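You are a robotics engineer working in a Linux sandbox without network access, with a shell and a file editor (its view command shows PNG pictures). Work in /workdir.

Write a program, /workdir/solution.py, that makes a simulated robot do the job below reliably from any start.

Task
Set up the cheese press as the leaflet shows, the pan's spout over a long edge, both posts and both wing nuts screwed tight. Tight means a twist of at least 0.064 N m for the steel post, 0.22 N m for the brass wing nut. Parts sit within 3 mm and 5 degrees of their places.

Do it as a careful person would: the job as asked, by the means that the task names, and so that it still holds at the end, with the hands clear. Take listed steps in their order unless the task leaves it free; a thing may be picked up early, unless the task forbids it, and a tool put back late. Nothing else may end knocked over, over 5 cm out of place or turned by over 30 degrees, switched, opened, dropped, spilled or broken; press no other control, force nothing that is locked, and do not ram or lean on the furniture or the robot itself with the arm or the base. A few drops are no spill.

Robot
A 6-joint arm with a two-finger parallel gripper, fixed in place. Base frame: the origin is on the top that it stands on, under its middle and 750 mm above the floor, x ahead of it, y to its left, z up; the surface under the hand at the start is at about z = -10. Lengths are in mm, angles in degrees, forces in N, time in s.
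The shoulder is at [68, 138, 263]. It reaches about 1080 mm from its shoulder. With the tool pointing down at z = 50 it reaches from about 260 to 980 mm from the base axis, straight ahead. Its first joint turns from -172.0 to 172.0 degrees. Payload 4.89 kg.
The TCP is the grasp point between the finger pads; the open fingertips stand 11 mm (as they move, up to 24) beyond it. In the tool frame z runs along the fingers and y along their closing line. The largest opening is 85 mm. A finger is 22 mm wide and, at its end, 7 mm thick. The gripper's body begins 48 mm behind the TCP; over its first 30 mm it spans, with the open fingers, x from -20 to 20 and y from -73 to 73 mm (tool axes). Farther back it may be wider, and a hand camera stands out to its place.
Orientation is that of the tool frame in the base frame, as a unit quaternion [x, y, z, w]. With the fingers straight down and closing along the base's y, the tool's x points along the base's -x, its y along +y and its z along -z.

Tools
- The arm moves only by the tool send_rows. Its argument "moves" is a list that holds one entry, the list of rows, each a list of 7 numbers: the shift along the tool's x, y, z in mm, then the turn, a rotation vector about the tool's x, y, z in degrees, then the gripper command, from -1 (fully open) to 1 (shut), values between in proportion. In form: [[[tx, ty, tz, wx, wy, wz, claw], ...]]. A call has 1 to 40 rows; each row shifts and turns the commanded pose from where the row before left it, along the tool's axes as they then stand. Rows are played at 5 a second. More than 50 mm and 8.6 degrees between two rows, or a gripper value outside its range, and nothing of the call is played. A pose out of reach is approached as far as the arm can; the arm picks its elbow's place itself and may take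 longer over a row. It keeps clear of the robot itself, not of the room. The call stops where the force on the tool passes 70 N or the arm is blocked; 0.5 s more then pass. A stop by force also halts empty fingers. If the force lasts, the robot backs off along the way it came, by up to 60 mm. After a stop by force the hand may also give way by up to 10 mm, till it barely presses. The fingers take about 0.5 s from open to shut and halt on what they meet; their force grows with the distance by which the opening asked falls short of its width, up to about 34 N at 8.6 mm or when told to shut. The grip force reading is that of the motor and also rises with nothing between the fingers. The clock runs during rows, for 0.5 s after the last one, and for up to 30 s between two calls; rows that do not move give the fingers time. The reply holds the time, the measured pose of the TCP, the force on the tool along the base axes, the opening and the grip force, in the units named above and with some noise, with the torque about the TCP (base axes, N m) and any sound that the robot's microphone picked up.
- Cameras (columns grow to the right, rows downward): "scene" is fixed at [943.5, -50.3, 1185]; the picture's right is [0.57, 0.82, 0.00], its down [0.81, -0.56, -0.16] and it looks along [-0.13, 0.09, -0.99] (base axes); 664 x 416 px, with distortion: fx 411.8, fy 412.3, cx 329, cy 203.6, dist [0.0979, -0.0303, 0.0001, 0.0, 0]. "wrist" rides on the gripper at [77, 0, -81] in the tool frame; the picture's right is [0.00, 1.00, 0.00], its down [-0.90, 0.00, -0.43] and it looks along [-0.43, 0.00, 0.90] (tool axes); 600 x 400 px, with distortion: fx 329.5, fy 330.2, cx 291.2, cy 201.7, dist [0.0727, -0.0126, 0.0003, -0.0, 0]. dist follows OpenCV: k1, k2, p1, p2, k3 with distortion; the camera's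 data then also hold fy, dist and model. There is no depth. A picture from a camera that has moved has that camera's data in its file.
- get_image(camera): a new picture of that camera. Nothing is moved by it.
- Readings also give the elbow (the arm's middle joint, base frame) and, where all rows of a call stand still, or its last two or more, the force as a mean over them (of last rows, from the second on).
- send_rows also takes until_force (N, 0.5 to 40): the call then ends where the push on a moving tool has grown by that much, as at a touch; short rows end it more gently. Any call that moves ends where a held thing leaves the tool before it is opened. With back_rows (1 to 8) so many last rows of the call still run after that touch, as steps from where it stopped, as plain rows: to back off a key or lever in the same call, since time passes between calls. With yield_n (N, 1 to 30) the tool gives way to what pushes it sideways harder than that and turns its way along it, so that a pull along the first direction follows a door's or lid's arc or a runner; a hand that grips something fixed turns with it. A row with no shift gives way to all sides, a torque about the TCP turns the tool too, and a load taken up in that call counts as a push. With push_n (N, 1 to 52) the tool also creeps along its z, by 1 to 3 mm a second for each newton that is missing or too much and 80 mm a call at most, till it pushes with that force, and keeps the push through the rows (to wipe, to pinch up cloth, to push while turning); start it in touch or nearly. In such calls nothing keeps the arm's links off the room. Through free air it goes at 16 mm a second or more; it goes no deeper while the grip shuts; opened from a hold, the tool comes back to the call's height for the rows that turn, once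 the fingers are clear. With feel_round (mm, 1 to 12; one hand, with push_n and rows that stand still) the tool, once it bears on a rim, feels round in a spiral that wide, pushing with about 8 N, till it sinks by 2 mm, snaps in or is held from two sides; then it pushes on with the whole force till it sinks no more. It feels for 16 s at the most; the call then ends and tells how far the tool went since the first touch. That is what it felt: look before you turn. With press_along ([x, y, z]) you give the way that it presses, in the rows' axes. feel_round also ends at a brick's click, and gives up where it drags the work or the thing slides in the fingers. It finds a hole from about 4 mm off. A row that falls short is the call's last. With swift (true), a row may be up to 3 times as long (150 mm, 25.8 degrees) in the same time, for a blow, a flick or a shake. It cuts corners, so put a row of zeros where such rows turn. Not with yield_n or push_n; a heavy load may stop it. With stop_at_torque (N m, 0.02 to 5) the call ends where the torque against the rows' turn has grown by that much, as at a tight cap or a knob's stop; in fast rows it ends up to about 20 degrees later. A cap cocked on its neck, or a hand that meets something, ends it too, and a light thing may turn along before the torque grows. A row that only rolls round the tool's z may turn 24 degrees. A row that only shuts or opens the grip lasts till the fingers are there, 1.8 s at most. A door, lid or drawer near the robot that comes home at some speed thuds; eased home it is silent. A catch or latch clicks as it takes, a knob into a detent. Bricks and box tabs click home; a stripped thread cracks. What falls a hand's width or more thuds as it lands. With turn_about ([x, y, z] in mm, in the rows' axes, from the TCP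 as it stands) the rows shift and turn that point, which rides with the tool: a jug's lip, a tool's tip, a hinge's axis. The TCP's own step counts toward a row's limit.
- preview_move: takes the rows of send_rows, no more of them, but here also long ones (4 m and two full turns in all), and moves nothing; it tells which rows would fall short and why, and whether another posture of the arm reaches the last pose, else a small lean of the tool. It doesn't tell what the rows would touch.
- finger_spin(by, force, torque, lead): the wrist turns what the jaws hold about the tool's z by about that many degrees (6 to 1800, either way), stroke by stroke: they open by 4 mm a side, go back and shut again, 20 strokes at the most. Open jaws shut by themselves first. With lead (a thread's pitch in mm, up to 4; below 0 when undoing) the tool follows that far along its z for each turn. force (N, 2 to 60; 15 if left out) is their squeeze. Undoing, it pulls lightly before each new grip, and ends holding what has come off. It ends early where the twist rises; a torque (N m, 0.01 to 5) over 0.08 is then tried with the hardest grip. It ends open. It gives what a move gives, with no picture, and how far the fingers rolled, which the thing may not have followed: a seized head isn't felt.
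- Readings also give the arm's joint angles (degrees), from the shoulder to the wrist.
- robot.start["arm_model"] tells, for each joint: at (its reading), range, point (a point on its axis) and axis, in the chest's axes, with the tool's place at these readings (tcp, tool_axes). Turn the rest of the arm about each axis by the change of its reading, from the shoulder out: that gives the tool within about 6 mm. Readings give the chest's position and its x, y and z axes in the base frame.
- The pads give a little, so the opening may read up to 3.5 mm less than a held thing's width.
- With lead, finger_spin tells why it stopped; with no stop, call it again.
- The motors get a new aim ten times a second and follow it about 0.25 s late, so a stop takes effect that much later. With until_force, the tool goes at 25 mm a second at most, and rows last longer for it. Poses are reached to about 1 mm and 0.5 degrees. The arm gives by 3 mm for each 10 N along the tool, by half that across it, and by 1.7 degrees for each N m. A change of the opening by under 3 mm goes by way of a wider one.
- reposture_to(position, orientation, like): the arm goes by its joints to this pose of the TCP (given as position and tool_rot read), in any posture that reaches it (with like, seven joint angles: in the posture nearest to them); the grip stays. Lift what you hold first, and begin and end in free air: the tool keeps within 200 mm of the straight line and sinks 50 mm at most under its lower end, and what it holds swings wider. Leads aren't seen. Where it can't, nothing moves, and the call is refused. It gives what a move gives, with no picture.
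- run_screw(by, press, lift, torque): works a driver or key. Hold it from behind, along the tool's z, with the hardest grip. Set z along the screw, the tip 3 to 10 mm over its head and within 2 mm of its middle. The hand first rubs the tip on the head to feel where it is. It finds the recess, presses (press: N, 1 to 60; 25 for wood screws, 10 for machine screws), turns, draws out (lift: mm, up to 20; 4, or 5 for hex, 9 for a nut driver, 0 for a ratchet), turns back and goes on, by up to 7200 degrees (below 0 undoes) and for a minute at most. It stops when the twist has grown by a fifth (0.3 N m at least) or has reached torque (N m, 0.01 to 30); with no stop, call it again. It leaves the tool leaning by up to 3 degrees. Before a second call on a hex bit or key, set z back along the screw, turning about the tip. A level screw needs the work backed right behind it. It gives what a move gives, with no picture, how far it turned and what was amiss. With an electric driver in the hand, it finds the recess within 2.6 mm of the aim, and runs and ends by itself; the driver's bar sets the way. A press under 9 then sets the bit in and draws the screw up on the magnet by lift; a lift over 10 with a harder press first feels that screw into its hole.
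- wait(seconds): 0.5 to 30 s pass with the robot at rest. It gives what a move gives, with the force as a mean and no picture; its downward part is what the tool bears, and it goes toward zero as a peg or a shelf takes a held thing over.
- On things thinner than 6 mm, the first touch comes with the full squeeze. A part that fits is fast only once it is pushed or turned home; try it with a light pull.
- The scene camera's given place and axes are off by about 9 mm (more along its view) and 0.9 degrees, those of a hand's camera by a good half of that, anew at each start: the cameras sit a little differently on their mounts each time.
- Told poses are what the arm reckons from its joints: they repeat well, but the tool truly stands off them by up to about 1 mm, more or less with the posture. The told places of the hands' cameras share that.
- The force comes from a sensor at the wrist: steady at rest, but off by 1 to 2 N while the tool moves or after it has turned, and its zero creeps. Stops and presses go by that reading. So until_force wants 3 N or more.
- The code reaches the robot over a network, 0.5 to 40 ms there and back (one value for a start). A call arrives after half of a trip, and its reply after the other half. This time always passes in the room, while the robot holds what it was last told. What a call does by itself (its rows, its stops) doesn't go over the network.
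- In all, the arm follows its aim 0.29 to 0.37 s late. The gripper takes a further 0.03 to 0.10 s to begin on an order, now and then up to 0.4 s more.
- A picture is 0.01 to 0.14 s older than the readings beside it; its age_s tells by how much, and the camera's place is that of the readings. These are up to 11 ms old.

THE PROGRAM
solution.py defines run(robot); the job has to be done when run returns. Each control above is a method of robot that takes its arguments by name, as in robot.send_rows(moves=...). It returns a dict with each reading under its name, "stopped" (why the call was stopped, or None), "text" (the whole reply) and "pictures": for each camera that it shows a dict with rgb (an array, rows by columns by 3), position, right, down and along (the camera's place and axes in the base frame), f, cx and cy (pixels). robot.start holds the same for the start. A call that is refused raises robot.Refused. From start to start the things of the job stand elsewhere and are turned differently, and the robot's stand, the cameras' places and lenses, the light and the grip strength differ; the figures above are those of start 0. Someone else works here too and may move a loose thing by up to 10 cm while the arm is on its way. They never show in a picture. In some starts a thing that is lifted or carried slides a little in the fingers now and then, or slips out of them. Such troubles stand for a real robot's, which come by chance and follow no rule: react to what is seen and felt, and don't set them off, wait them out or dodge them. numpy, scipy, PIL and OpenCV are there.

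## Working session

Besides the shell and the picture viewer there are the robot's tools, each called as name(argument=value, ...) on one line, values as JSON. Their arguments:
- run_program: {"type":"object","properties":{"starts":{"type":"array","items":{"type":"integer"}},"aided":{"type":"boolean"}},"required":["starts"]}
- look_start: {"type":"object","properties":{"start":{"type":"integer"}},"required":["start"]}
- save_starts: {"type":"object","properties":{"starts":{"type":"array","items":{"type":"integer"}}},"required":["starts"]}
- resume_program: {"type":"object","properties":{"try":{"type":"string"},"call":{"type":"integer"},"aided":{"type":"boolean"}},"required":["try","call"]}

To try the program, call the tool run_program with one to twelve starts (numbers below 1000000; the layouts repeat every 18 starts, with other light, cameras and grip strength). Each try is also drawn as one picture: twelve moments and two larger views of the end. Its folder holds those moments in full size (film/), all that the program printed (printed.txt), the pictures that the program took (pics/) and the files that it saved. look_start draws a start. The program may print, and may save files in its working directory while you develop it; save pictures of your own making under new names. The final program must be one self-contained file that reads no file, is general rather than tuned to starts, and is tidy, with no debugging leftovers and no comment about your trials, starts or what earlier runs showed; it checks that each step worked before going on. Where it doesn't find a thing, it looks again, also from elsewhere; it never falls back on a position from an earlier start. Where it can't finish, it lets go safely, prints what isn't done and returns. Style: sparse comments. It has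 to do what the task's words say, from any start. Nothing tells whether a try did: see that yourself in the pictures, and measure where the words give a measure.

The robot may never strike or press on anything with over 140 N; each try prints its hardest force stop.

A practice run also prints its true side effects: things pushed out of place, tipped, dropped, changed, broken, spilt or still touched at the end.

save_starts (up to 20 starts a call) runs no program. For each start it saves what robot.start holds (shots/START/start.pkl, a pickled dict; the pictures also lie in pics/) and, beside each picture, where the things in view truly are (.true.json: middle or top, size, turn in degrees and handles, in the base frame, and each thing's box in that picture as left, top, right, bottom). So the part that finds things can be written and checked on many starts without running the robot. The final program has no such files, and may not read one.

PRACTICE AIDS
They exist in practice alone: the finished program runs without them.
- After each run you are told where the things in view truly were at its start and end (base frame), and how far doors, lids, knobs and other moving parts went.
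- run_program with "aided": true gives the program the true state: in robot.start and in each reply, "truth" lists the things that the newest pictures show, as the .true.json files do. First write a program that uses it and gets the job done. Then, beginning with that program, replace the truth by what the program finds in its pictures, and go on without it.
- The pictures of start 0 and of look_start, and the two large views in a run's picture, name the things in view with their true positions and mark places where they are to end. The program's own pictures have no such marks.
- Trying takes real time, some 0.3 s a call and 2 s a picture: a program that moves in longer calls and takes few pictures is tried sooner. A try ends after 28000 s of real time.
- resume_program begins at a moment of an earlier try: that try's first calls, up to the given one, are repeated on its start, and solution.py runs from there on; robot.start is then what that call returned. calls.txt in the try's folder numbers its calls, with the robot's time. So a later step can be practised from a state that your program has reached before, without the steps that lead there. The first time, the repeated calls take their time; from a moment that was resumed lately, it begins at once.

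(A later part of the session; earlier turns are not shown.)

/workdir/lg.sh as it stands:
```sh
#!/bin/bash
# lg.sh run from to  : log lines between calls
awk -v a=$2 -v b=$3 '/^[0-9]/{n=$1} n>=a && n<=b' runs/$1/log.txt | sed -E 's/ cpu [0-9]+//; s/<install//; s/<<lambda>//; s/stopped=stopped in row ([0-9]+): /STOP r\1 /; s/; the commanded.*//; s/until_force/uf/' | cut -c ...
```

View /workdir/v/a.png

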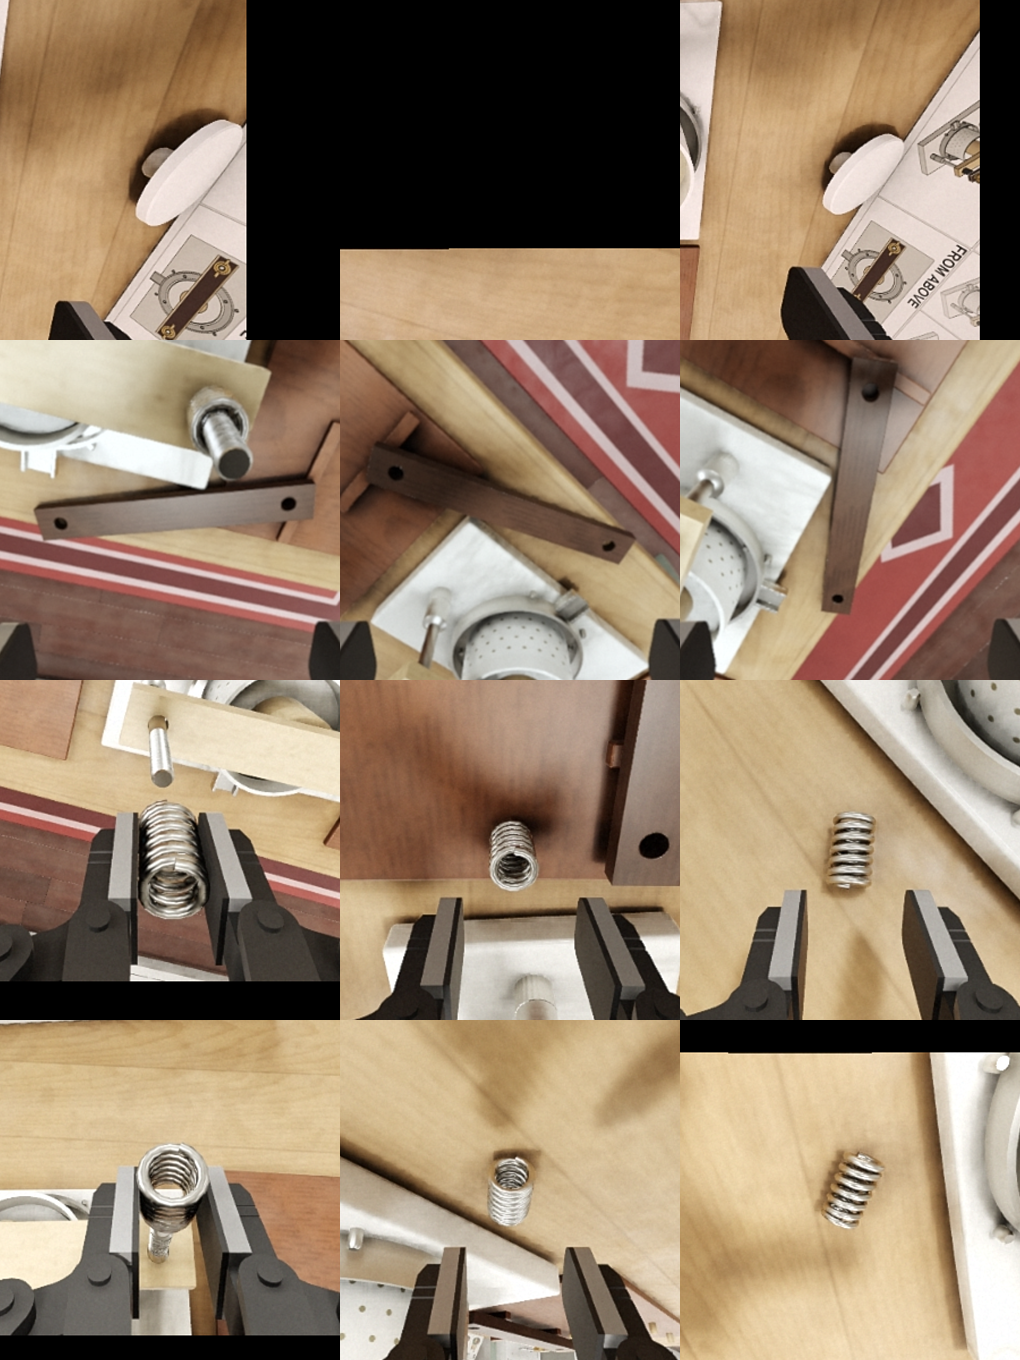

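```bash
cd /workdir && cat > tq.py <<'E'
import sys
for r in sys.argv[1:]:
    print(r); k=0; out=''
    for l in open(f'runs/{r}/log.txt'):
        w=l.split()
        if len(w)>3 and 'seconds=0.5' in l:
            k+=1
            if k%2: out+=('\n  idle ' if 'idle' in w[2] else '')+'%s/%d '%(w[w.index('tz')+1],float(w[w.index('j6')+1]))
        elif len(w)>2 and w[1] in('wrench_foot','gauge_nut'): out+=' '.join(w[1:4])+' '
    print(out)
E
python3 tq.py 027_start143 027_start101; ./lg.sh 027_start101 176 196 140; grep 'locate spring views 2' runs/027_start98/log.txt | head -5 | cut -c1-150; grep -E '## (scan|enter|track_load (post|nut))' runs/027_start143/log.txt | cut -c1-200 | head -50
```

```text
027_start143

  idle -0.02/3 0.04/3 0.15/5 wrench_foot True cpu 
  idle 0.0/2 0.01/2 0.06/3 0.07/5 0.06/5 0.04/7 -0.01/9 0.08/10 0.04/13 0.07/14 0.07/17 0.13/19 wrench_foot True cpu gauge_nut -1 0.4 gauge_nut 1 0.6 
  idle -0.01/-101 0.17/-8 0.04/-8 0.04/-7 0.06/-6 0.02/-5 0.04/-4 0.05/-3 0.19/79 0.05/79 
  idle 0.03/-132 0.07/-42 0.03/-42 0.01/-41 0.07/-40 0.07/-39 0.06/-38 0.03/-37 0.24/7 0.21/7 0.33/8 0.31/8 0.41/8 
  idle 0.02/-54 0.09/13 0.08/14 0.06/15 0.09/15 0.05/16 0.07/17 0.06/18 0.11/117 0.03/118 0.07/119 0.12/119 0.16/120 0.17/121 0.15/121 0.21/124 0.23/124 
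  idle 0.01/-90 0.18/-57 0.19/-56 0.29/-56 0.28/-56 0.36/-56 
  idle 0.0/-24 0.18/8 0.23/8 0.32/8 gauge_nut 1 -0.4 gauge_nut -1 -0.2 
027_start101

  idle 0.01/16 -0.01/16 0.01/18 0.03/19 0.05/20 0.1/22 0.08/24 0.12/25 0.04/28 0.11/30 0.25/33 wrench_foot True cpu 
  idle 0.05/0 0.05/0 0.07/1 0.12/2 0.05/4 0.05/5 0.21/6 wrench_foot True cpu 
176 342.4 _capped<twist<holds_twist seconds=0.5 [712.6 127.3 56.2] F [-0.43 -0.06 0.66] tz 0.07 o 19.6 j6 1.2 
177 343.4 _capped<twist<holds_twist seconds=0.5 [712.6 127.3 56.2] F [-0.39 -0.06 0.7] tz 0.07 o 19.6 j6 1.2 
178 344.3 _capped<probe<holds_twist uf=10 [712.4 127.5 56.2] F [-2.1 1.0 -0.4] tz 0.14 o 19.6 j6 2.5 
179 345.4 _capped<twist<holds_twist seconds=0.5 [712.4 127.5 56.2] F [-2.26 0.94 -0.3] tz 0.12 o 19.6 j6 2.6 
180 346.4 _capped<twist<holds_twist seconds=0.5 [712.4 127.5 56.2] F [-2.24 0.92 -0.27] tz 0.12 o 19.6 j6 2.6 
181 347.3 _capped<probe<holds_twist uf=10 [712.6 127.7 56.2] F [-4.7 0.5 0.2] tz 0.06 o 19.6 j6 4.1 
182 348.3 _capped<twist<holds_twist seconds=0.5 [712.6 127.7 56.2] F [-4.74 0.43 -0.01] tz 0.05 o 19.6 j6 4.1 
183 349.3 _capped<twist<holds_twist seconds=0.5 [712.7 127.7 56.2] F [-4.7 0.53 -0.02] tz 0.05 o 19.6 j6 4.2 
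184 350.2 _capped<probe<holds_twist uf=10 [712.8 127.8 56.2] F [-5.0 0.8 0.7] tz 0.06 o 19.6 j6 5.0 
185 351.2 _capped<twist<holds_twist seconds=0.5 [712.8 127.8 56.2] F [-4.77 0.8 0.65] tz 0.05 o 19.6 j6 5.1 
186 352.2 _capped<twist<holds_twist seconds=0.5 [712.8 127.8 56.2] F [-4.81 0.7 0.64] tz 0.05 o 19.6 j6 5.1 
187 353.1 _capped<probe<holds_twist uf=10 [712.9 128.1 56.2] F [-6.7 1.9 1.1] tz 0.21 o 19.6 j6 6.3 
188 354.1 _capped<twist<holds_twist seconds=0.5 [712.9 128.0 56.2] F [-6.61 1.78 1.53] tz 0.21 o 19.6 j6 6.4 
189 355.1 _capped<twist<holds_twist seconds=0.5 [712.9 128.0 56.2] F [-6.6 1.82 1.47] tz 0.22 o 19.6 j6 6.4 
190 356.6 _capped<grip<holds_twist [712.9 128.1 56.1] F [-0.28 -0.92 0.48] tz 0.11 o 39.9 j6 6.3 
  ## wrench_foot True
191 360.6 _capped<follow<withdraw [713.0 126.3 259.9] F [0.0 -0.3 0.0] tz 0.03 o 39.9 j6 6.7 
192 361.9 _capped<grip<close_views [712.9 126.4 260.0] F [0.42 -0.3 -0.06] tz 0.05 o 85.0 j6 6.7 
194 366.1 _capped<follow<go [709.1 168.5 317.0] F [-2.6 -2.2 4.7] tz 0.05 o 85.0 j6 79.9 
195 PIC wrist look<close_views<inspect
  ## locate spring views 2 0.56/1.00 t91 e8 T90; 0.47/1.00 t91 e3 T90; 0.45/1.00 t3 e51 T0; 0.41/1.00 t1 e8 T90 cpu 297
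  ## locate spring views 2 0.46/1.00 t2 e198 T90; 0.37/1.00 t3 e8 T90; 0.35/1.00 t2 e26 T1; 0.31/1.00 t91 e201 T90 cpu 324
  ## locate spring views 2 0.52/1.00 t90 e249 T90; 0.45/1.00 t89 e269 T90; 0.42/1.00 t91 e260 T90; 0.39/1.00 t92 e288 T90 cpu 345
  ## locate spring views 2 0.38/1.00 t3 e230 T90; 0.21/1.00 t92 e301 T90; 0.17/1.00 t7 e241 T90; 0.17/1.00 t3 e290 T90 cpu 363
  ## locate spring views 2 0.31/1.00 t5 e348 T90; 0.30/1.00 t5 e317 T90; 0.26/1.00 t3 e323 T90; 0.26/1.00 t86 e372 T90 cpu 376
  ## scan ['bar [918.7 185.8  15.7] ERR [ 0.7  0.8 -0.3] yaw', 'yoke [873.2 231.1  15.7] ERR [ 0.2  0.1 -0.3] yaw', 'washer [990.4 345.2  14.7] ERR [ 1.4  1.2 -0.3] yaw', 'washer [1033.   302.6   14.7
  ## scan [] cpu 36
  ## scan [] cpu 44
  ## scan ['mold [ 523.4 -133.3    7.7] ERR [ 0.4  0.7 -0.3] yaw', 'follower [ 392.2 -109.1    7.7] ERR [ 0.2  0.9 -0.3] yaw', 'pusher [ 459.1 -223.     7.7] ERR [ 0.1  1.  -0.3] yaw'] cpu 49
  ## scan [] cpu 54
  ## scan [] cpu 60
  ## scan [] cpu 65
  ## scan [] cpu 72
  ## scan [] cpu 76
  ## scan [] cpu 87
  ## scan ['pan [ 334.7 -266.6    7.7] ERR [ 0.4  0.8 -0.3] yaw'] cpu 92
  ## track_load post 0.51/0.78 slid 0.55/0.78 d [ 0.1 -0.4 -0.2] [0.1 0.1 0. ] ERR [ 1.  -0.4 -0.1] yaw -44.7 tilt 0 cpu 96
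  ## enter False [0.3 0.2 8.4] cpu 96
  ## track_load post 0.49/0.78 slid 0.54/0.78 d [1.9 0.1 0. ] [-0.   0.7 -0. ] ERR [-0.9  0.7 -0.3] yaw -44.7 tilt 1 cpu 98
  ## enter False [-0.4  0.6  8.3] cpu 98
  ## enter False [ 0.5 -0.3  8.1] cpu 98
  ## enter False [-0.4  0.2  8.3] cpu 98
  ## enter False [-0.3 -0.2  8.2] cpu 98
  ## enter True [ 0.3 -0.1  0.6] cpu 98
  ## track_load post 0.52/0.83 slid 0.54/0.82 d [ 0.4 -0.7 -0.1] [ 0.3  0.1 -0. ] ERR [ 1.1 -0.7 -0.3] yaw -45.0 tilt 0 cpu 101
  ## enter False [0.3 0.2 8.4] cpu 101
  ## track_load post 0.51/0.83 slid 0.51/0.83 d [ 0.2 -0.  -0.1] [ 0.   0.1 -0. ] ERR [0.7 0.6 0.2] yaw -44.9 tilt 0 cpu 103
  ## enter False [-0.5  0.8  8.6] cpu 103
  ## enter False [-0.2  0.1  8.4] cpu 103
  ## enter False [0.2 0.  8.4] cpu 103
  ## enter False [0.2 0.1 8.5] cpu 103
  ## enter True [ 0.1 -0.5  0.6] cpu 103
  ## enter True [-0.1 -0.3 -0. ] cpu 109
  ## enter True [0.2 0.4 0.5] cpu 115
  ## enter True [0.2 0.1 0.3] cpu 118
  ## enter True [ 0.6 -0.3 -0.3] cpu 122
  ## enter True [0.2 0.2 0. ] cpu 125
  ## enter True [0.1 0.2 1.1] cpu 130
  ## enter True [0.5 0.3 0.8] cpu 133
  ## enter True [0.7 0.2 0.1] cpu 136
  ## enter True [-0.3  0.1  6.7] cpu 140
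  ## enter True [ 0.1 -0.   6.4] cpu 142
  ## track_load nut 0.61/0.79 slid 0.65/0.79 d [-0.2  0.1 -0.2] [ 0.1 -0.  -0.1] ERR [ 0.8 -0.3 -0.1] yaw 0.3 tilt 0 cpu 145
  ## enter True [-0.1 -0.7 -0.1] cpu 145
  ## track_load nut 0.62/0.78 slid 0.62/0.78 d [-0.2 -0.1 -0.2] [ 0.1 -0.  -0.2] ERR [ 0.1 -0.2  0. ] yaw -0.5 tilt 0 cpu 147
  ## enter False [-0.1 -0.3 10.2] cpu 147
  ## track_load nut 0.64/0.78 slid 0.65/0.78 d [-0.  -0.  -0.1] [ 0.  -0.  -0.1] ERR [ 0.1 -0.4 -0.2] yaw -0.9 tilt 0 cpu 148
  ## enter False [-0.2 -0.2 10.1] cpu 148
  ## enter False [-0.4  0.2 11.6] cpu 148
  ## enter False [-0.  -0.2 11.5] cpu 148
  ## enter False [-0.1  0.5 11.3] cpu 148
  ## enter True [0.8 0.  0.3] cpu 148
```

```bash
cd /workdir && ls && diff -r src src_025; cmp solution.py final_025.py && echo same; wc -l solution.py
```

```text
ba0.py
bd.py
bd2.py
build.sh
cal0.npy
cal1.npy
cal12.npy
cal2.npy
cal6.npy
cl.py
dev
dist.py
drops.pkl
drops.py
e1.py
e2.py
e3.py
e4.py
ed.py
ex.py
fa.py
fb.py
fc.py
final_025.py
fnd.py
g1.py
geo.py
lg.sh
lib0.py
m.py
meas.py
mkres.py
mont.py
nuts.py
off.py
pics
pk.py
pl.py
py.py
rg.py
runs
sh.py
shots
sl.py
solution.py
src
src_016
src_019
src_021
src_024
src_025
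st.py
start0
t.py
t2.py
t3.py
t4.py
t5.py
t6.py
t7.py
t8.py
t9.py
tl.py
tq.py
tr.py
tw.py
unused.py
v
diff -r src/f_job.py src_025/f_job.py
284c284
<         end = max(1.0, 1.5 - part.low) if self.load.kind in ('spring', 'washer') else -25.0
---
>         end = max(1.0, 1.5 - part.low) if self.load.kind in ('spring', 'washer') else -7.0
same
1903 solution.py
```

```bash
cd /workdir && cat src/d_hand.py
```

```text
# ---------------------------------------------------------------- motion

class Arm:
    def __init__(self, robot):
        self.robot, self.reply = robot, robot.start
        self.kinematics = Kinematics(robot.start)
        self.camera = Camera(MOUNT)
        self.width = 85.0
        self.held_width = None

    @property
    def tool(self):
        pose = shift(*self.reply['position'])
        pose[:3, :3] = Rotation.from_quat(self.reply['tool_rot']).as_matrix()
        return pose

    @property
    def opening(self):
        return self.reply['opening']

    def call(self, control, **arguments):
        self.reply = getattr(self.robot, control)(**arguments)
        return self.reply

    def rows(self, poses, hold=0):
        claw = float(np.clip(1 - 2 * self.width / 85, -1, 1))
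        return [[*map(float, (inverse(a) @ b)[:3, 3]), *map(float, rotation_between(a, b)), claw]
                for a, b in zip([self.tool, *poses], poses)] + [[0.0] * 6 + [claw]] * hold

    def along(self, waypoints, step, angle, ease=False):
        return [pose for a, b in zip([self.tool, *waypoints], waypoints)
                for pose in self.kinematics.between(a, b, step, angle, ease)]

    def reaches(self, waypoints):
        """Asks the robot whether it can go that way."""
        poses = self.along(waypoints, 40, 12)
        poses = poses[::-1 - len(poses) // 40][::-1]
        return 'fall short' not in self.robot.preview_move(moves=[self.rows(poses)])['text']

    def play(self, poses, hold=0, **options):
        """Runs through the poses; tells whether the run was cut short."""
        rows = self.rows(poses, hold)
        for first in range(0, len(rows), 40):
            self.call('send_rows', moves=[rows[first:first + 40]], **options)
            cut = bool(self.reply['stopped']) or 'out of reach' in self.reply['text']
            if self.held_width and self.opening < 0.4 * self.held_width:
                self.held_width = None
                raise Trouble('it left the fingers')
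            if cut:
                return True
        return False

    def follow(self, waypoints, step=40.0, angle=8.0, hold=0):
        if self.play(self.along(waypoints, step, angle, ease=True), hold):
            raise Trouble(f"the arm was held up: {self.reply['stopped'] or 'out of reach'}")

    def settle(self, goal):
        for _ in range(2):
            tool = self.tool
            if apart(tool, goal, 2) > 0.35 or apart(tool, goal) > 1 or norm(rotation_between(tool, goal)) > 0.5:
                self.probe(goal, 8, 4)

    def probe(self, goal, force, step=1.0):
        """Moves toward the goal until the tool meets something; tells whether it did."""
        return self.play(self.kinematics.between(self.tool, goal, step, 3), until_force=force)

    def grip(self, width):
        self.held_width = None
        if width != self.width or abs(self.opening - width) > 3:
            self.width = width
            self.play([], 1)

    def take(self, width):
        """Shuts the fingers; tells whether they hold something of about that width."""
        self.grip(0)
        if abs(self.opening - width) < min(3, 0.6 * width):
            self.held_width = width
        return bool(self.held_width)

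    def twist(self, axis=None):
        """The torque that resists a clockwise turn about an upright axis, by default that through the TCP.

        The sensor reads true only after a short guarded move.
        """
        replies = [self.call('wait', seconds=0.5) for _ in range(2)]
        lever = np.zeros(3) if axis is None else (self.tool[:3, 3] - axis) / 1000
        return np.mean([reply['torque'][2] + np.cross(lever, reply['contact_force'])[2] for reply in replies])

    def idle_twist(self, axis=None):
        self.roll(0.5, 1, stop_at_torque=1)
        return self.twist(axis)

    def roll(self, angle, step, lead=0.0, **options):
        """Turns about the tool's axis, within the last joint's range; tells how far."""
        before = self.reply['joint angles'][-1]
        angle = np.clip(before + angle, 2 - ROLL_RANGE, ROLL_RANGE - 2) - before
        parts = np.linspace(0, angle, int(abs(angle) / step) + 2)[1:]
        self.play([self.tool @ shift(z=lead * part / 360) @ turn(Z * part) for part in parts], **options)
        return self.reply['joint angles'][-1] - before

    def turn_until(self, torque, idle, limit, lead):
        """Screws what is held until it resists with the torque; tells how far it turned and whether it does."""
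        turned, twist = 0.0, 0.0
        for count in range(25):
            if twist >= torque or turned > limit - 3 or self.reply['joint angles'][-1] > ROLL_RANGE - 5:
                break
            if count % 6 == 0 and twist < 0.7 * torque:
                rise = float(min(0.7 * torque, 1.15 * torque - twist))
                turned += self.roll(limit - turned, 3, lead, stop_at_torque=rise)
                twist = self.twist() - idle
            turned += self.roll(0.2 + 2.5 * max(torque - twist, 0), 3, lead, stop_at_torque=1)
            twist = self.twist() - idle
        return turned, twist >= torque

    def holds_twist(self, torque, axis):
        """Grips the upright rod between the fingers and tells whether it withstands the torque."""
        gape, idle, twist = self.width, self.idle_twist(axis), 0.0
        self.grip(0)
        start = self.tool
        for angle in np.cumsum(np.linspace(0.8, 3, 16)):
            pushed = self.probe(shift(*axis) @ turn(Z * -angle) @ shift(*-axis) @ start, 10, 4)
            twist = self.twist(axis) - idle
            if twist >= torque or pushed:
                break
        self.grip(gape)
        return twist >= torque

    def wrist_view(self):
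        picture = self.robot.get_image(camera='wrist')['pictures']['wrist']
        tool = told_pose(picture) @ inverse(MOUNT)
        tool[:3, 3] = self.reply['position']
        return View(picture, tool, self.camera, finger_boxes(self.opening))

    def scene_view(self):
        picture = self.robot.get_image(camera='scene')['pictures']['scene']
        return View(picture, told_pose(picture), Camera(np.eye(4)))

    def raised(self, pose, z, pull):
        """The pose at another height, drawn in toward the base by pull or as far as reach needs."""
        inward = unit((self.kinematics.origin - pose[:3, 3]) * [1, 1, 0])
        for extra in range(0, 300, 10):
            out = nudged(pose, inward * (pull + extra) + Z * (z - pose[2, 3]))
            posture = self.kinematics.posture(out)
            if posture and posture.bend > 18:
                return out
        return nudged(pose, Z * (z - pose[2, 3]))

    def route(self, goal, boxes, cloud, floor, margin, ways):
        """The first of the ways that leaves the margin, else the lowest one up, across and down, else None."""
        start = self.tool

        def gap(pose):
            return self.kinematics.clearance(pose, boxes, cloud, floor)

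        ends = [(end, np.clip(gap(end), least, margin) - 1) for end, least in ((start, -7), (goal, 0.5))]

        def clear(a, b):
            poses = self.kinematics.between(a, b, 14, 7)
            return all(gap(pose) >= min(margin, *(least + 0.05 * apart(pose, end, 2) for end, least in ends))
                       for pose in poses[::4] + poses[2::4] + poses[1::2])

        def free(way):
            return all(clear(*leg) for leg in sorted(zip([start, *way], way), key=lambda leg: -apart(*leg)))

        def arches():
            level, pairs = max(start[2, 3], goal[2, 3]), [(start, goal)]
            if apart(start, goal, 2) > 90:
                level = max(level, *(floor + 85 + end[2, 3] - lowest(end, boxes) for end in (start, goal)))
            else:
                yield [goal]
            if max(lean(start), lean(goal)) > 30:
                pairs.append([shift(*end[:3, 3]) @ downward(self.kinematics.unwound(end)[5]) for end in (start, goal)])
            for rise, pull in sorted(product((0, 25, 50, 80, 120, 170, 230), (0, 70, 150)), key=sum):
                for pair in pairs:
                    tops = [self.raised(end, level + rise, pull * (norm(end[:2, 3]) > 600)) for end in pair]
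                    yield [top for top, end in zip(tops, (start, goal))
                           if apart(top, end) + norm(rotation_between(top, end)) > 2] + [goal]

        return next((way for group in (ways, arches()) for way in islice(filter(free, group), 8) if self.reaches(way)),
                    None)
```

```bash
cd /workdir && cat src/f_job.py
```

```text
# ---------------------------------------------------------------- the job

Grip = namedtuple('Grip', 'cost hold part')
HOVER = 55.0
POST_TWIST, POST_PITCH, POST_THREAD = 0.12, 1.25, 1490.0
NUT_TWIST, NUT_PITCH, NUT_SEAT, NUT_SLACK = 0.31, 1.5, 165.5, 0.7
PECKS = [(r * cos(a), r * sin(a)) for r, step in ((0, 360), (1.4, 60), (2.7, 30), (4, 20)) for a in range(0, 360, step)]


def screwed(nut, angle):
    return nudged(nut, -Z * NUT_PITCH * angle / 360, -Z * angle)


def by_its_ends(held):
    """Whether the fingers close along the held part's axis, where they would be in the way of fitting it."""
    return abs(held[1, 2]) > 0.7


class Job(Bench):
    def __init__(self, robot):
        super().__init__(robot)
        self.fitted, self.misses = {}, []
        self.studs = {side: np.array([side * POST_SPAN, 0.0]) for side in (-1, 1)}
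        self.rib_heading = self.origin = self.leaflet_home = None
        self.tight = False

    # -- planning

    def seat(self, kind, side):
        left, right = self.studs[-1], self.studs[1]
        if side:
            spot = shift(*self.studs[side])
        elif kind in BARS:
            spot = shift(*(left + right) / 2) @ turn(Z * atan(*(right - left)[::-1]))
        elif kind in ('mold', 'follower', 'pusher'):
            below = self.fitted[list(PARTS)[list(PARTS).index(kind) - 1], 0]
            spot = shift(*0.5 * apply(inverse(self.bed.pose), below.middle)[:2])
        else:
            spot = np.eye(4)
        return self.bed.pose @ spot @ shift(z=BED_TOP + PARTS[kind].seat)

    def strain(self, tools, cloud, gape=None):
        """How awkward the poses are for the arm; infinite if it cannot take them freely."""
        gap = 30.0
        for tool in tools:
            gap = min(gap, self.kinematics.clearance(tool, PALM, cloud, self.table + BOARD))
            if gape and gap > 8:
                beside = cloud[cloud[:, 2] > lowest(tool, finger_boxes(gape)) + 0.5]
                gap = min(gap, self.kinematics.clearance(tool, finger_boxes(gape), beside, self.table) + 7.5)
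            if gap <= (8 if gape else 5):
                return np.inf
        postures = [self.kinematics.posture(tool) for tool in tools]
        stretched = max(0, 32 - min(posture.bend for posture in postures))
        return max(0, (24 if gape else 12) - gap) + stretched / 2 + abs(postures[0].roll) / 60

    def best_spin(self, kind, side, held, cloud):
        """The turn about its axis in which a held part goes in most easily, and the strain of that."""
        part, options = PARTS[kind], []
        if by_its_ends(held):
            return np.inf, 0
        for spin in (0, 180) if kind in ('pan', *BARS) else range(0, 360, 30):
            tool = self.seat(kind, side) @ turn(Z * spin) @ inverse(held)
            strain = self.strain([tool, nudged(tool, Z * (part.mouth - part.seat + 25))], cloud)
            options.append((strain + 4 * abs(tool[:3, 0] @ self.bed.pose[:3, 0]), spin))
        return min(options)

    def rated(self, thing, grip, cloud):
        tool = thing.pose @ grip.hold
        tried = sum((tool[:3, 1] @ miss[:3, 1]) ** 4 * (1 + (tool[:3, 2] @ miss[:3, 2]) ** 30)
                    for miss in self.misses if apart(tool, miss) < 25)
        strain = self.strain([tool, tool @ shift(z=-HOVER), nudged(tool, Z * 30)], cloud, grip.part.gape)
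        return grip._replace(cost=grip.cost + strain + 20 * tried)

    def top_grips(self, thing):
        part = thing.part
        # On its rib a thin part leaves the fingertips room below it; after a miss they try without that.
        raised = (part.low < 0 and abs(thing.bottom - self.table - part.rests[0]) < 2
                  and not sum(apart(thing.pose, miss) < 50 for miss in self.misses) % 2)
        low = part.low if raised else max(part.low, 1.0)
        floor = thing.bottom + min(low, 1) - 0.7
        spins = (0, -14, 14, -63, 63, -117, 117) if thing.kind == 'pan' else range(0, 360, part.period or 15)
        if thing.kind == 'washer' and raised:
            spins = [self.rib_heading - heading(thing.pose) + a + b for a in (0, 180) for b in (-22, -11, 0, 11, 22)]
        for pitch in range(-42, 64 if thing.astray else 43, 7):
            holds = [turn(Z * spin) @ pinch(part.grip, flip, pitch, part.width, part.grip[2] - low)
                     for spin, flip in product(spins, (0, 180) if part.grip[1] else (0,))]
            cost = abs(pitch) / 3 + 3 * bool(pitch)
            yield [Grip(cost + narrower, hold, part._replace(gape=part.gape - narrower))
                   for hold in holds if lowest(thing.pose @ hold, finger_boxes(part.width)) > floor
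                   for narrower in ((0, 8) if thing.astray else (0,))]

    def side_grips(self, thing):
        """Grips from above that are slanting or sideways ones once the part is upright again."""
        floor = thing.bottom + 0.8
        for index, (spot, width, across) in enumerate(FLANKS.get(thing.kind, ())):
            part = thing.part._replace(grip=spot, width=width, gape=width + 11)
            line = unit(np.cross(Z, thing.pose[:3, 2]) if across is None else thing.pose[:3, :3] @ across)
            slope = atan(line[2], norm(line[:2]))
            bank = slope - np.clip(slope, -11, 11)
            frame = shift(*apply(thing.pose, spot)) @ turn(Z * atan(-line[0], line[1])) @ turn(X * bank)
            for pitch, flip in product(range(-63, 64, 7), (0, 180)):
                options = []
                for aside, depth in product((0, -4.5, 4.5, -8, 8), (10, 6.5, 3.5)):
                    tool = frame @ downward(flip, pitch) @ shift(aside, 0, depth - fingertip(width))
                    hold, low = inverse(thing.pose) @ tool, lowest(tool, finger_boxes(width))
                    cost = (abs(pitch) ** 2 + lean(hold) ** 2) / 300 + 100 / min(depth, 11 - abs(aside)) + 4 * index
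                    if low > floor:
                        options.append(Grip(cost + 8 * (low < self.table + BOARD), hold, part))
                yield options

    def grips(self, thing, cloud):
        """The best ways to take the part for each lean of the hand; a hold is the tool's pose in the part's frame."""
        groups = [] if thing.lying else list(self.top_grips(thing))
        groups += self.side_grips(thing) if thing.lying or thing.astray and thing.kind == 'nut' else []
        best = [min((self.rated(thing, grip, cloud) for grip in group), key=lambda grip: grip.cost)
                for group in groups if group]
        return [grip for grip in best if grip.cost < np.inf]

    def options(self, thing, side):
        """The grips, costed up to the seat; one in which the part cannot be fitted still serves to move it."""
        cloud = self.cloud(thing)
        return [grip._replace(cost=grip.cost + min(self.best_spin(thing.kind, side, inverse(grip.hold), cloud)[0], 500))
                for grip in self.grips(thing, cloud)]

    def choose(self, kind, side):
        options = [(thing, grip) for thing in self.loose(kind) for grip in self.options(thing, side)]
        if not options:
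            self.forget(self.loose(kind)[-1])
            raise Trouble('there is no way to grip it')
        return min(options, key=lambda option: option[1].cost)

    def rightings(self):
        """The turns that bring the load nearer to upright, to be made before it is laid down."""
        _, line, ahead = (self.origin @ inverse(self.held))[:3, :3].T
        if tilt(self.origin) > 150:
            return [line * 90, line * -90]
        if not by_its_ends(self.held):
            return [0 * X]
        if self.load.kind == 'spring':
            return [swing(ahead, -Z)]
        # Leaned this far, a flat part sinks onto its face when it is let go.
        return [swing(line, up) - 52 * unit(swing(line, up)) for up in (Z, -Z)]

    def better_place(self, side):
        """Where to lay the load down so that it can be taken in a better way."""
        was, places = Thing(self.load.kind, self.origin), []
        spots = *apply(self.bed.pose, [140 * Y, 200 * Y]), [*was.middle[:2], was.bottom]
        for spot, tip, yaw in product(spots, self.rightings(), range(0, 360, 45)):
            thing = Thing(was.kind, turn(Z * yaw) @ turn(tip) @ was.pose, astray=True)
            thing.pose = nudged(thing.pose, np.subtract(spot, [*thing.middle[:2], thing.bottom]))
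            cost = self.strain([thing.pose @ inverse(self.held)], self.cloud(), self.load.part.gape)
            if cost < np.inf and not self.hemmed_in(thing.pose):
                places.append((cost + min((grip.cost for grip in self.options(thing, side)), default=900), thing.pose))
        return min(places, key=lambda place: place[0], default=(0, self.origin))[1]

    def hemmed_in(self, pose):
        """How far the things close around the load, at that pose, rise above its underside."""
        body, cloud = apply(pose, self.load.shape.bounds.skin(5)), self.cloud()
        near = KDTree(body[:, :2]).query(cloud[:, :2])[0] < 12
        return np.max(cloud[near, 2] - body[:, 2].min(), initial=0)

    def low_ways(self, goal):
        """Ways on which the load is neither high up nor over the press for long: along the bed's front, up and in."""
        tool, bed = self.arm.tool, self.bed.pose
        here, there = (inverse(bed) @ pose @ self.held for pose in (tool, goal))
        if self.load.lying or self.load.kind in BARS or apart(here, there, 2) < 50:
            return
        loose = [t for kind in PARTS if kind != 'post' for t in self.loose(kind) if t is not self.load]
        tallest = max([28] + [t.skin[:, 2].max() - self.table for t in loose if apart(t.pose, tool, 2) < 330])
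        for rise, end, out in product((16, 32, 60), (200, 260), (135, 165, 110)):
            foot = nudged(goal, bed[:3, 1] * out + Z * (tallest + rise - there[2, 3]))
            front = nudged(goal, bed[:3, 1] * out + Z * 15)
            corner = nudged(foot, bed[:3, 0] * (np.clip(1.25 * here[0, 3], -end, end) - there[0, 3]))
            way = [self.arm.raised(tool, tool[2, 3] + max(tallest + rise - here[2, 3], 0), 0), corner, foot, front]
            yield [b for a, b in zip([tool, *way], way) if apart(a, b) > 8] + [goal]

    # -- the leaflet's stand

    def free_place_for_leaflet(self):
        """The nearest place at which the stand leaves the arm room to reach every part."""
        def beads(links):
            return np.array([[*(p + t * (q - p)), r] for p, q, r in links for t in np.linspace(0, 1, 14)])

        def postures(thing):
            grips = self.grips(thing, self.cloud(thing, self.leaflet))
            good = [grip for grip in grips if grip.cost < min(other.cost for other in grips) + 8]
            return [self.kinematics.posture(thing.pose @ grip.hold) for grip in good]

        choices = list(filter(None, (postures(thing) for thing in self.things if thing.part)))
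        lookouts = [shift(*apply(self.bed.pose, [x, 0, 340])) @ downward(0) for x in (-380, 380)]
        azimuths = [p.azimuth for p in [*(c[0] for c in choices), *map(self.kinematics.posture, lookouts)] if p]
        sweep = [self.kinematics.shoulder(azimuth) for azimuth in np.arange(min(azimuths) - 10, max(azimuths) + 5, 3)]
        reaches = [[beads(posture.links) for posture in choice] for choice in choices] + [[beads(sweep)]]
        options = []
        for x, y, yaw in product(range(-40, 41, 10), range(-40, 41, 10), range(-24, 25, 4)):
            if np.hypot(x, y) < 43:
                pose = nudged(self.leaflet.pose, [x, y, 0], Z * yaw)
                card, back = self.leaflet.shape.solids[0], inverse(pose)
                gap = min(max((card.distance(apply(back, b[:, :3])) - b[:, 3]).min() for b in ways) for ways in reaches)
                bother = np.hypot(x, y) / 10 + abs(yaw) / 5 + 15 * any((x, y, yaw))
                options.append((max(0, 30 - gap) + bother, pose))
        return min(options, key=lambda option: option[0])[1]

    def move_leaflet(self, goal):
        arm, leaflet = self.arm, self.leaflet
        arm.grip(85)
        views = [self.look(apply(leaflet.pose, 150 * Z), 480, [heading(leaflet.pose) + yaw], 10) for yaw in (30, 90)]
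        found = self.slabs(views[-1], 'leaflet', heading(leaflet.pose) + np.arange(-30, 31, 3), leaflet.middle, 120)
        best = best_of(fit(views, leaflet.shape, nudged(pose, Z * (self.table - pose[2, 3])), spread=(9, 9, 0, 0, 0, 3))
                       for pose in [leaflet.pose] + [s.pose for s in found[:3]])
        if best.score < 0.45:
            raise Trouble('the leaflet is not where it was')
        leaflet.pose = best.pose
        holds = [CARD @ shift(y=306 + fingertip(3) - 30) @ turn(X * 90) @ turn(Z * flip) for flip in (0, 180)]
        hold = min(holds, key=lambda h: self.strain([leaflet.pose @ h, goal @ h], self.cloud(leaflet)))
        arm.grip(50)
        self.go(leaflet.pose @ hold @ shift(z=-HOVER))
        try:
            if arm.probe(leaflet.pose @ hold, 6, 5):
                raise Trouble('the fingers met the leaflet')
            if not arm.take(3):
                raise Trouble('the fingers missed the leaflet')
            arm.follow([nudged(arm.tool, Z * 9), nudged(goal @ hold, Z * 9)], 5, 2.5)
            leaflet.pose = goal
            arm.probe(goal @ hold, 5)
        finally:
            arm.grip(50)
            arm.follow([arm.tool @ shift(z=-HOVER)], 15)

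    def make_room(self):
        goal = self.free_place_for_leaflet()
        if not np.allclose(goal, self.leaflet.pose):
            home = self.leaflet.pose
            with suppress(Lost):
                self.retry('moving the leaflet aside', lambda: self.move_leaflet(goal), 2)
                self.leaflet_home = home

    # -- taking and fitting a part

    def pick(self, kind, side):
        arm = self.arm
        thing, (_, hold, part) = self.choose(kind, side)
        arm.grip(part.gape)
        yaw, views = self.kinematics.unwound(thing.pose @ hold)[5], []
        if not thing.astray:
            views.append(self.look(thing.middle, 170 + 1.3 * thing.shape.radius, [yaw - 90, yaw + 90], -5))
            self.pinpoint(thing, views)
        self.go(thing.pose @ hold @ shift(z=-HOVER))
        self.pinpoint(thing, views + [arm.wrist_view()])
        tool = thing.pose @ hold
        met = arm.probe(tool @ shift(z=-6), 7, 5) or (arm.probe(tool, 7, 3) and apart(arm.tool, tool) > 2)
        off = shift(*(inverse(arm.tool) @ tool)[:3, 3] * [1, 0, 1]) @ turn(Y * rotation_between(arm.tool, tool))
        if met or not arm.take(part.width):
            self.misses.append(tool)
            self.forget(thing)
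            raise Trouble('the fingers met something' if met else 'the fingers did not close on it')
        self.load, self.held, thing.part = thing, off @ inverse(hold), part
        # A post that came off its peg can be set down again only on the flat bed.
        self.origin = self.bed.pose @ shift(z=BED_TOP) if kind == 'post' and not thing.astray else thing.pose
        self.lift()

    def lift(self):
        tool = self.arm.tool
        rise = max(30, self.hemmed_in(tool @ self.held) + 20)
        goal = self.arm.raised(tool, tool[2, 3] + rise, 0) if rise > 30 else nudged(tool, Z * rise)
        if self.arm.probe(goal, 20, 5) and self.arm.probe(goal, 12, 5):
            raise Trouble('it is stuck')

    def height_over(self, seat):
        return (self.arm.tool @ self.held - seat)[2, 3]

    def lower(self, seat, height, force, step):
        """Shifts the load toward a height over its seat; tells whether it met something."""
        tool = self.arm.tool
        return self.arm.probe(nudged(tool, (seat - tool @ self.held)[:3, 3] + Z * height), force, step)

    def enter(self, seat):
        """From over its mouth, brings the load down to the seat; tells whether it got there."""
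        part = self.load.part
        depth = part.mouth - part.seat
        # A push on one end would tip the bars, so springs and washers are let go just short of them.
        end = max(1.0, 1.5 - part.low) if self.load.kind in ('spring', 'washer') else -25.0
        for gap in (7, 4.5, 2):
            if self.height_over(seat) > depth + gap + 1 and self.lower(seat, depth + gap, 4, 2):
                return False
        met = self.lower(seat, max(end, depth - 6), 3, 1)
        for force in (4, 6, 9):
            left = self.height_over(seat)
            if left > depth - 3 or left < (2 if met else end + 1):
                break
            if left > 16:
                self.lower(seat, max(end, 0) + 5, force, 4)
            met = self.lower(seat, end, force, 1)
        return (met or end > 0) and self.height_over(seat) < min(max(end, 0) + 4, depth - 3)

    def place(self, side):
        arm, kind, part = self.arm, self.load.kind, self.load.part
        depth = part.mouth - part.seat
        strain, spin = self.best_spin(kind, side, self.held, self.cloud())
        if strain == np.inf:
            self.origin = self.better_place(side)
            raise Trouble('it has to be taken in another way')

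        def over(gap):
            return nudged(self.seat(kind, side) @ turn(Z * spin) @ inverse(self.held), Z * (depth + gap))

        def sight(trust):
            view = arm.wrist_view()
            self.track_load(view, trust)
            return self.track_bed([view])
        for _ in range(3):
            self.go(over(30), ways=self.low_ways(over(30)))
            if not sight(0.06):
                break
        for count in (1, 7, 19, 37) if side or kind in BARS else (1, 7):
            arm.probe(over(10), 5, 5)
            heights = []
            for x, y in PECKS[:count]:
                seat = self.seat(kind, side) @ shift(x, y)
                if self.enter(seat):
                    return
                heights.append(self.height_over(seat))
                arm.follow([nudged(arm.tool, Z * (max(depth - heights[-1], 0) + 4))], 5)
            if min(heights) > depth + 2:
                self.held = inverse(arm.tool) @ nudged(arm.tool @ self.held, Z * (depth - min(heights)))
            arm.follow([over(18)], 6, hold=1)
            sight(0.01)
        raise Trouble('it would not go in')

    def release(self):
        self.things.remove(self.load)
        self.things.append(Thing(self.load.kind, upright(self.arm.tool @ self.held)))
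        width, self.load = self.load.part.width, None
        self.arm.grip(width + 10)
        return self.things[-1]

    def withdraw(self):
        """Straight up, until the fingers are above what stands between them."""
        tool = self.arm.tool
        near = [p[2] for p in self.cloud() if abs(p[0] - tool[0, 3]) < 40 and abs(p[1] - tool[1, 3]) < 40]
        level = max([self.ceiling, *near]) + 50
        if level > tool[2, 3] + 1:
            self.arm.follow([self.arm.raised(tool, level, 0)], 15)

    def sits(self, thing, side, sunk=0.0):
        seat = self.seat(thing.kind, side) @ shift(z=-sunk)
        askew = abs(wrap(heading(thing.pose) - heading(seat), 180)) if thing.kind in ('pan', *BARS) else 0
        placed = apart(thing.pose, seat, 2) < 2.8 and abs((thing.pose - seat)[2, 3]) < 3.5
        return placed and askew < 3.5 and tilt(thing.pose) < 4

    def close_views(self, thing):
        across = heading(self.bed.pose) - 90
        self.withdraw()
        self.arm.grip(85)
        views = [self.look(thing.middle, 190 + 1.2 * thing.shape.radius, [across + yaw], -5) for yaw in (-40, 40)]
        self.track_bed(views)
        return views

    def inspect(self, thing, side, sunk=0.0):
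        """Tells from pictures from two sides whether the part sits in its place, screwed down by sunk."""
        views = self.close_views(thing)
        start = shift(*self.seat(thing.kind, side)[:3, 3] - Z * sunk) @ turn(Z * heading(thing.pose))
        others, spread = self.neighbours(thing), (2, 2, 2, 0, 0, 3 * bool(thing.part.period))
        seen = best_of(fit(views, thing.shape, start @ turn(Z * spin), others, spread)
                       for spin in (range(-9, 10, 3) if thing.kind == 'pan' else [0]))
        good = seen.score > 0.6 * thing.part.clear and self.sits(Thing(thing.kind, seen.pose), side, sunk)
        if good and thing.kind == 'pan':
            good = abs(spout_bearing(views, seen.pose) or 0) < 10
        if good:
            thing.pose = nudged(seen.pose, Z * (start - seen.pose)[2, 3])
        return good

    def install(self, kind, side):
        self.find_missing()
        landed = [thing for thing in self.loose(kind) if self.sits(thing, side, 2.5 * (kind == 'post'))]
        if not landed:
            self.pick(kind, side)
            self.place(side)
        thing = landed[0] if landed else self.release()
        try:
            if kind == 'post':
                self.screw_post(thing, side)
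                if self.inspect(thing, side, thing.part.seat):
                    self.studs[side] = apply(inverse(self.bed.pose), thing.middle)[:2]
            elif not landed and not self.inspect(thing, side):
                raise Trouble('it does not sit in its place')
        except Trouble:
            self.forget(thing)
            raise
        thing.fitted, self.fitted[kind, side] = True, thing

    # -- screwing

    def wrench_foot(self, post):
        """Twists the post by its thick foot, on which the fingers slip less; tells whether it is tight."""
        arm, cloud = self.arm, self.cloud()
        foot = shift(*post.pose[:3, 3] + Z * 21)
        tools = [foot @ downward(yaw, -38) @ shift(z=12 - fingertip(20)) for yaw in range(0, 360, 15)]
        tool = min(tools, key=lambda t: self.strain([t, nudged(t, 0 * Z, Z * -36), nudged(t, Z * 200)], cloud, 40))
        arm.grip(40)
        self.withdraw()
        self.go(nudged(tool, Z * 200))
        if arm.probe(tool, 7, 5):
            raise Trouble('the fingers met something')
        arm.settle(tool)
        return arm.holds_twist(POST_TWIST, post.pose[:3, 3])

    def screw_post(self, post, side):
        arm, angle = self.arm, POST_THREAD
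        for _ in range(3):
            post.pose = self.seat('post', side) @ shift(z=-post.part.seat)
            axis = apply(post.pose, Z * (post.part.low + 3 + fingertip(post.part.width)))
            tool = shift(*axis) @ downward(self.kinematics.unwound(arm.tool)[5])
            if apart(arm.tool, tool) > 50 or lean(arm.tool) > 50:
                self.withdraw()
                arm.grip(30)
                self.go(nudged(tool, Z * HOVER))
            arm.follow([tool], 5, 3)
            arm.settle(tool)
            while angle > 5:
                arm.roll(-angle - 50, 23)
                if not arm.take(post.part.width):
                    raise Trouble('the fingers did not close on it')
                angle -= arm.roll(angle, 20, POST_PITCH)
                arm.grip(22)
            if self.wrench_foot(post):
                return
            angle = 600
        raise Trouble('it did not screw tight')

    def aim_wings(self, nut, view):
        """Reads from a picture how far the nut has turned, since the fingers slip on its hub."""
        best = best_of(fit([view], nut.shape, nut.pose @ turn(Z * spin), self.neighbours(nut), (1, 1, 1, 0, 0, 5))
                       for spin in range(-90, 90, 10))
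        if best.score > 0.25:
            nut.pose = screwed(nut.pose, wrap(heading(nut.pose) - heading(best.pose), 180))

    def nut_height(self, side):
        return self.fitted['nut', side].pose[2, 3] - self.table - BED_TOP - NUT_SEAT

    def on_hub(self, side):
        """The pose in which the fingers take the nut's hub with room to turn it."""
        nut = self.fitted['nut', side]
        hub = shift(*self.seat('nut', side)[:2, 3], nut.pose[2, 3] + 2.5 + fingertip(nut.part.width))
        tools = [hub @ downward(heading(nut.pose) + flip) for flip in (0, 180)]
        return min(tools, key=lambda tool: abs(self.kinematics.posture(tool).roll + 75))

    def reach_nut(self, side):
        arm, nut = self.arm, self.fitted['nut', side]
        arm.grip(58)
        self.go(nudged(self.on_hub(side), Z * 45))
        view = arm.wrist_view()
        self.track_bed([view])
        self.aim_wings(nut, view)
        self.go(nudged(self.on_hub(side), Z * 40))
        if arm.probe(self.on_hub(side), 7, 5):
            raise Trouble('the fingers met something')
        arm.settle(self.on_hub(side))

    def stroke_nut(self, side, tighten):
        """Gives the nut up to half a turn; tells whether it is now tight or, if not to be tightened, nearly down."""
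        arm, nut, tool, height = self.arm, self.fitted['nut', side], self.on_hub(side), self.nut_height(side)
        arm.roll(self.kinematics.posture(tool).roll - self.kinematics.posture(arm.tool).roll, 23)
        if apart(arm.tool, tool) > 1.3:
            arm.settle(tool)
        idle = arm.idle_twist() if tighten else 0.0
        # With a light squeeze the wings can spread the fingers, which softens the stop.
        arm.grip(nut.part.width - 2.5)
        if abs(arm.opening - nut.part.width) > 1.4:
            raise Trouble('the fingers did not close on the nut')
        if tighten:
            turned, tight = arm.turn_until(NUT_TWIST, idle, 180, NUT_PITCH)
        else:
            angle = np.clip((height - 0.3) / NUT_PITCH * 360, 60, 180)
            turned, tight = arm.roll(angle, 22.5 if height > 2 else 10, NUT_PITCH, stop_at_torque=0.4), False
        nut.pose = screwed(nut.pose, turned)
        arm.grip(58)
        self.aim_wings(nut, arm.wrist_view())
        return tight if tighten else self.nut_height(side) < NUT_SLACK

    def screw_nut(self, side, tighten):
        self.reach_nut(side)
        for _ in range(8 if tighten else 24):
            if self.stroke_nut(side, tighten):
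                self.withdraw()
                return
            if self.nut_height(side) < -2.5:
                break
        raise Trouble('a nut does not come tight' if tighten else 'a nut does not run down')

    def gauge_nut(self, side):
        """Checks the nut's reckoned height against pictures from two sides, and tells it."""
        nut, views = self.fitted['nut', side], self.close_views(self.fitted['nut', side])
        seat = self.seat('nut', side)
        starts = [nudged(seat, -Z * sunk, Z * spin) for sunk, spin in product((0, 3, 6, 9), range(0, 180, 12))]
        best = best_of(fit(views, nut.shape, start, self.neighbours(nut), (1, 1, 2, 0, 0, 5)) for start in starts)
        if best.score < 0.3:
            raise Trouble('a nut is not seen on its post')
        if apart(best.pose, nut.pose) > 2.2:
            nut.pose = best.pose
        return self.nut_height(side)

    def tighten_nuts(self):
        """Both nuts are run down before either is tightened, so that the bars stay level."""
        for side in (-1, 1):
            if self.nut_height(side) > NUT_SLACK:
                self.screw_nut(side, tighten=False)
            if self.gauge_nut(side) > 2:
                raise Trouble('a nut has not run down')
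        for side in (1, -1, 1):
            self.screw_nut(side, tighten=True)
        if max(abs(self.gauge_nut(side)) for side in (1, -1)) > 2.5:
            raise Trouble('a nut is not down on its washer')
        self.tight = True

    # -- the whole

    def put_back(self):
        """Sets the load down where it came from or, failing that, on what is under it."""
        with suppress(Trouble):
            self.lift()
            self.go(nudged(self.origin @ inverse(self.held), Z * (self.hemmed_in(self.origin) + 30)))
        if self.arm.held_width:
            self.arm.probe(nudged(self.arm.tool, Z * (self.table - self.arm.tool[2, 3])), 4, 2)

    def let_go(self):
        """Leaves the hand empty and clear of things."""
        if self.load:
            if self.arm.held_width:
                with suppress(Trouble):
                    self.put_back()
            self.forget(self.release())
        self.arm.grip(min(85, max(self.arm.width, self.arm.opening + 10 * (self.arm.opening > self.arm.width + 1))))
        self.withdraw()

    def retry(self, name, step, tries):
        for _ in range(tries):
            try:
                return step()
            except Trouble as trouble:
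                print(f'{name}: {trouble}')
            with suppress(Trouble):
                self.let_go()
                self.track_bed([self.look(self.bed.middle, 450)])
        raise Lost(f'{name} failed')

    def assemble(self):
        self.arm.follow([self.arm.raised(self.arm.tool, max(self.arm.tool[2, 3], 340), 0)], hold=1)
        calibrate_roughly([self.arm.wrist_view()])
        self.measure_bed()
        self.survey()
        self.rib_heading = heading([*self.loose('bar'), *self.loose('yoke'), self.bed][0].pose)
        if self.leaflet:
            self.make_room()
        for kind, part in PARTS.items():
            for side in part.sides:
                self.retry(f'fitting the {kind}', lambda: self.install(kind, side), 8)
        self.retry('tightening the nuts', self.tighten_nuts, 3)
        if self.leaflet_home is not None:
            self.retry('putting the leaflet back', lambda: self.move_leaflet(self.leaflet_home), 2)
        self.arm.grip(85)
        self.look(self.bed.middle, 480)

    def undone(self):
        parts = [kind for kind, part in PARTS.items() for side in part.sides if (kind, side) not in self.fitted]
        return parts + ['tightening the nuts'] * (not self.tight)


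def run(robot):
    job = Job(robot)
    try:
        job.assemble()
    except (Trouble, Lost, robot.Refused) as trouble:
        print(f'Stopped: {trouble}')
        with suppress(Trouble, robot.Refused):
            job.let_go()
    print('Not done: ' + ', '.join(job.undone()) if job.undone() else 'The press is set up and tight.')
```

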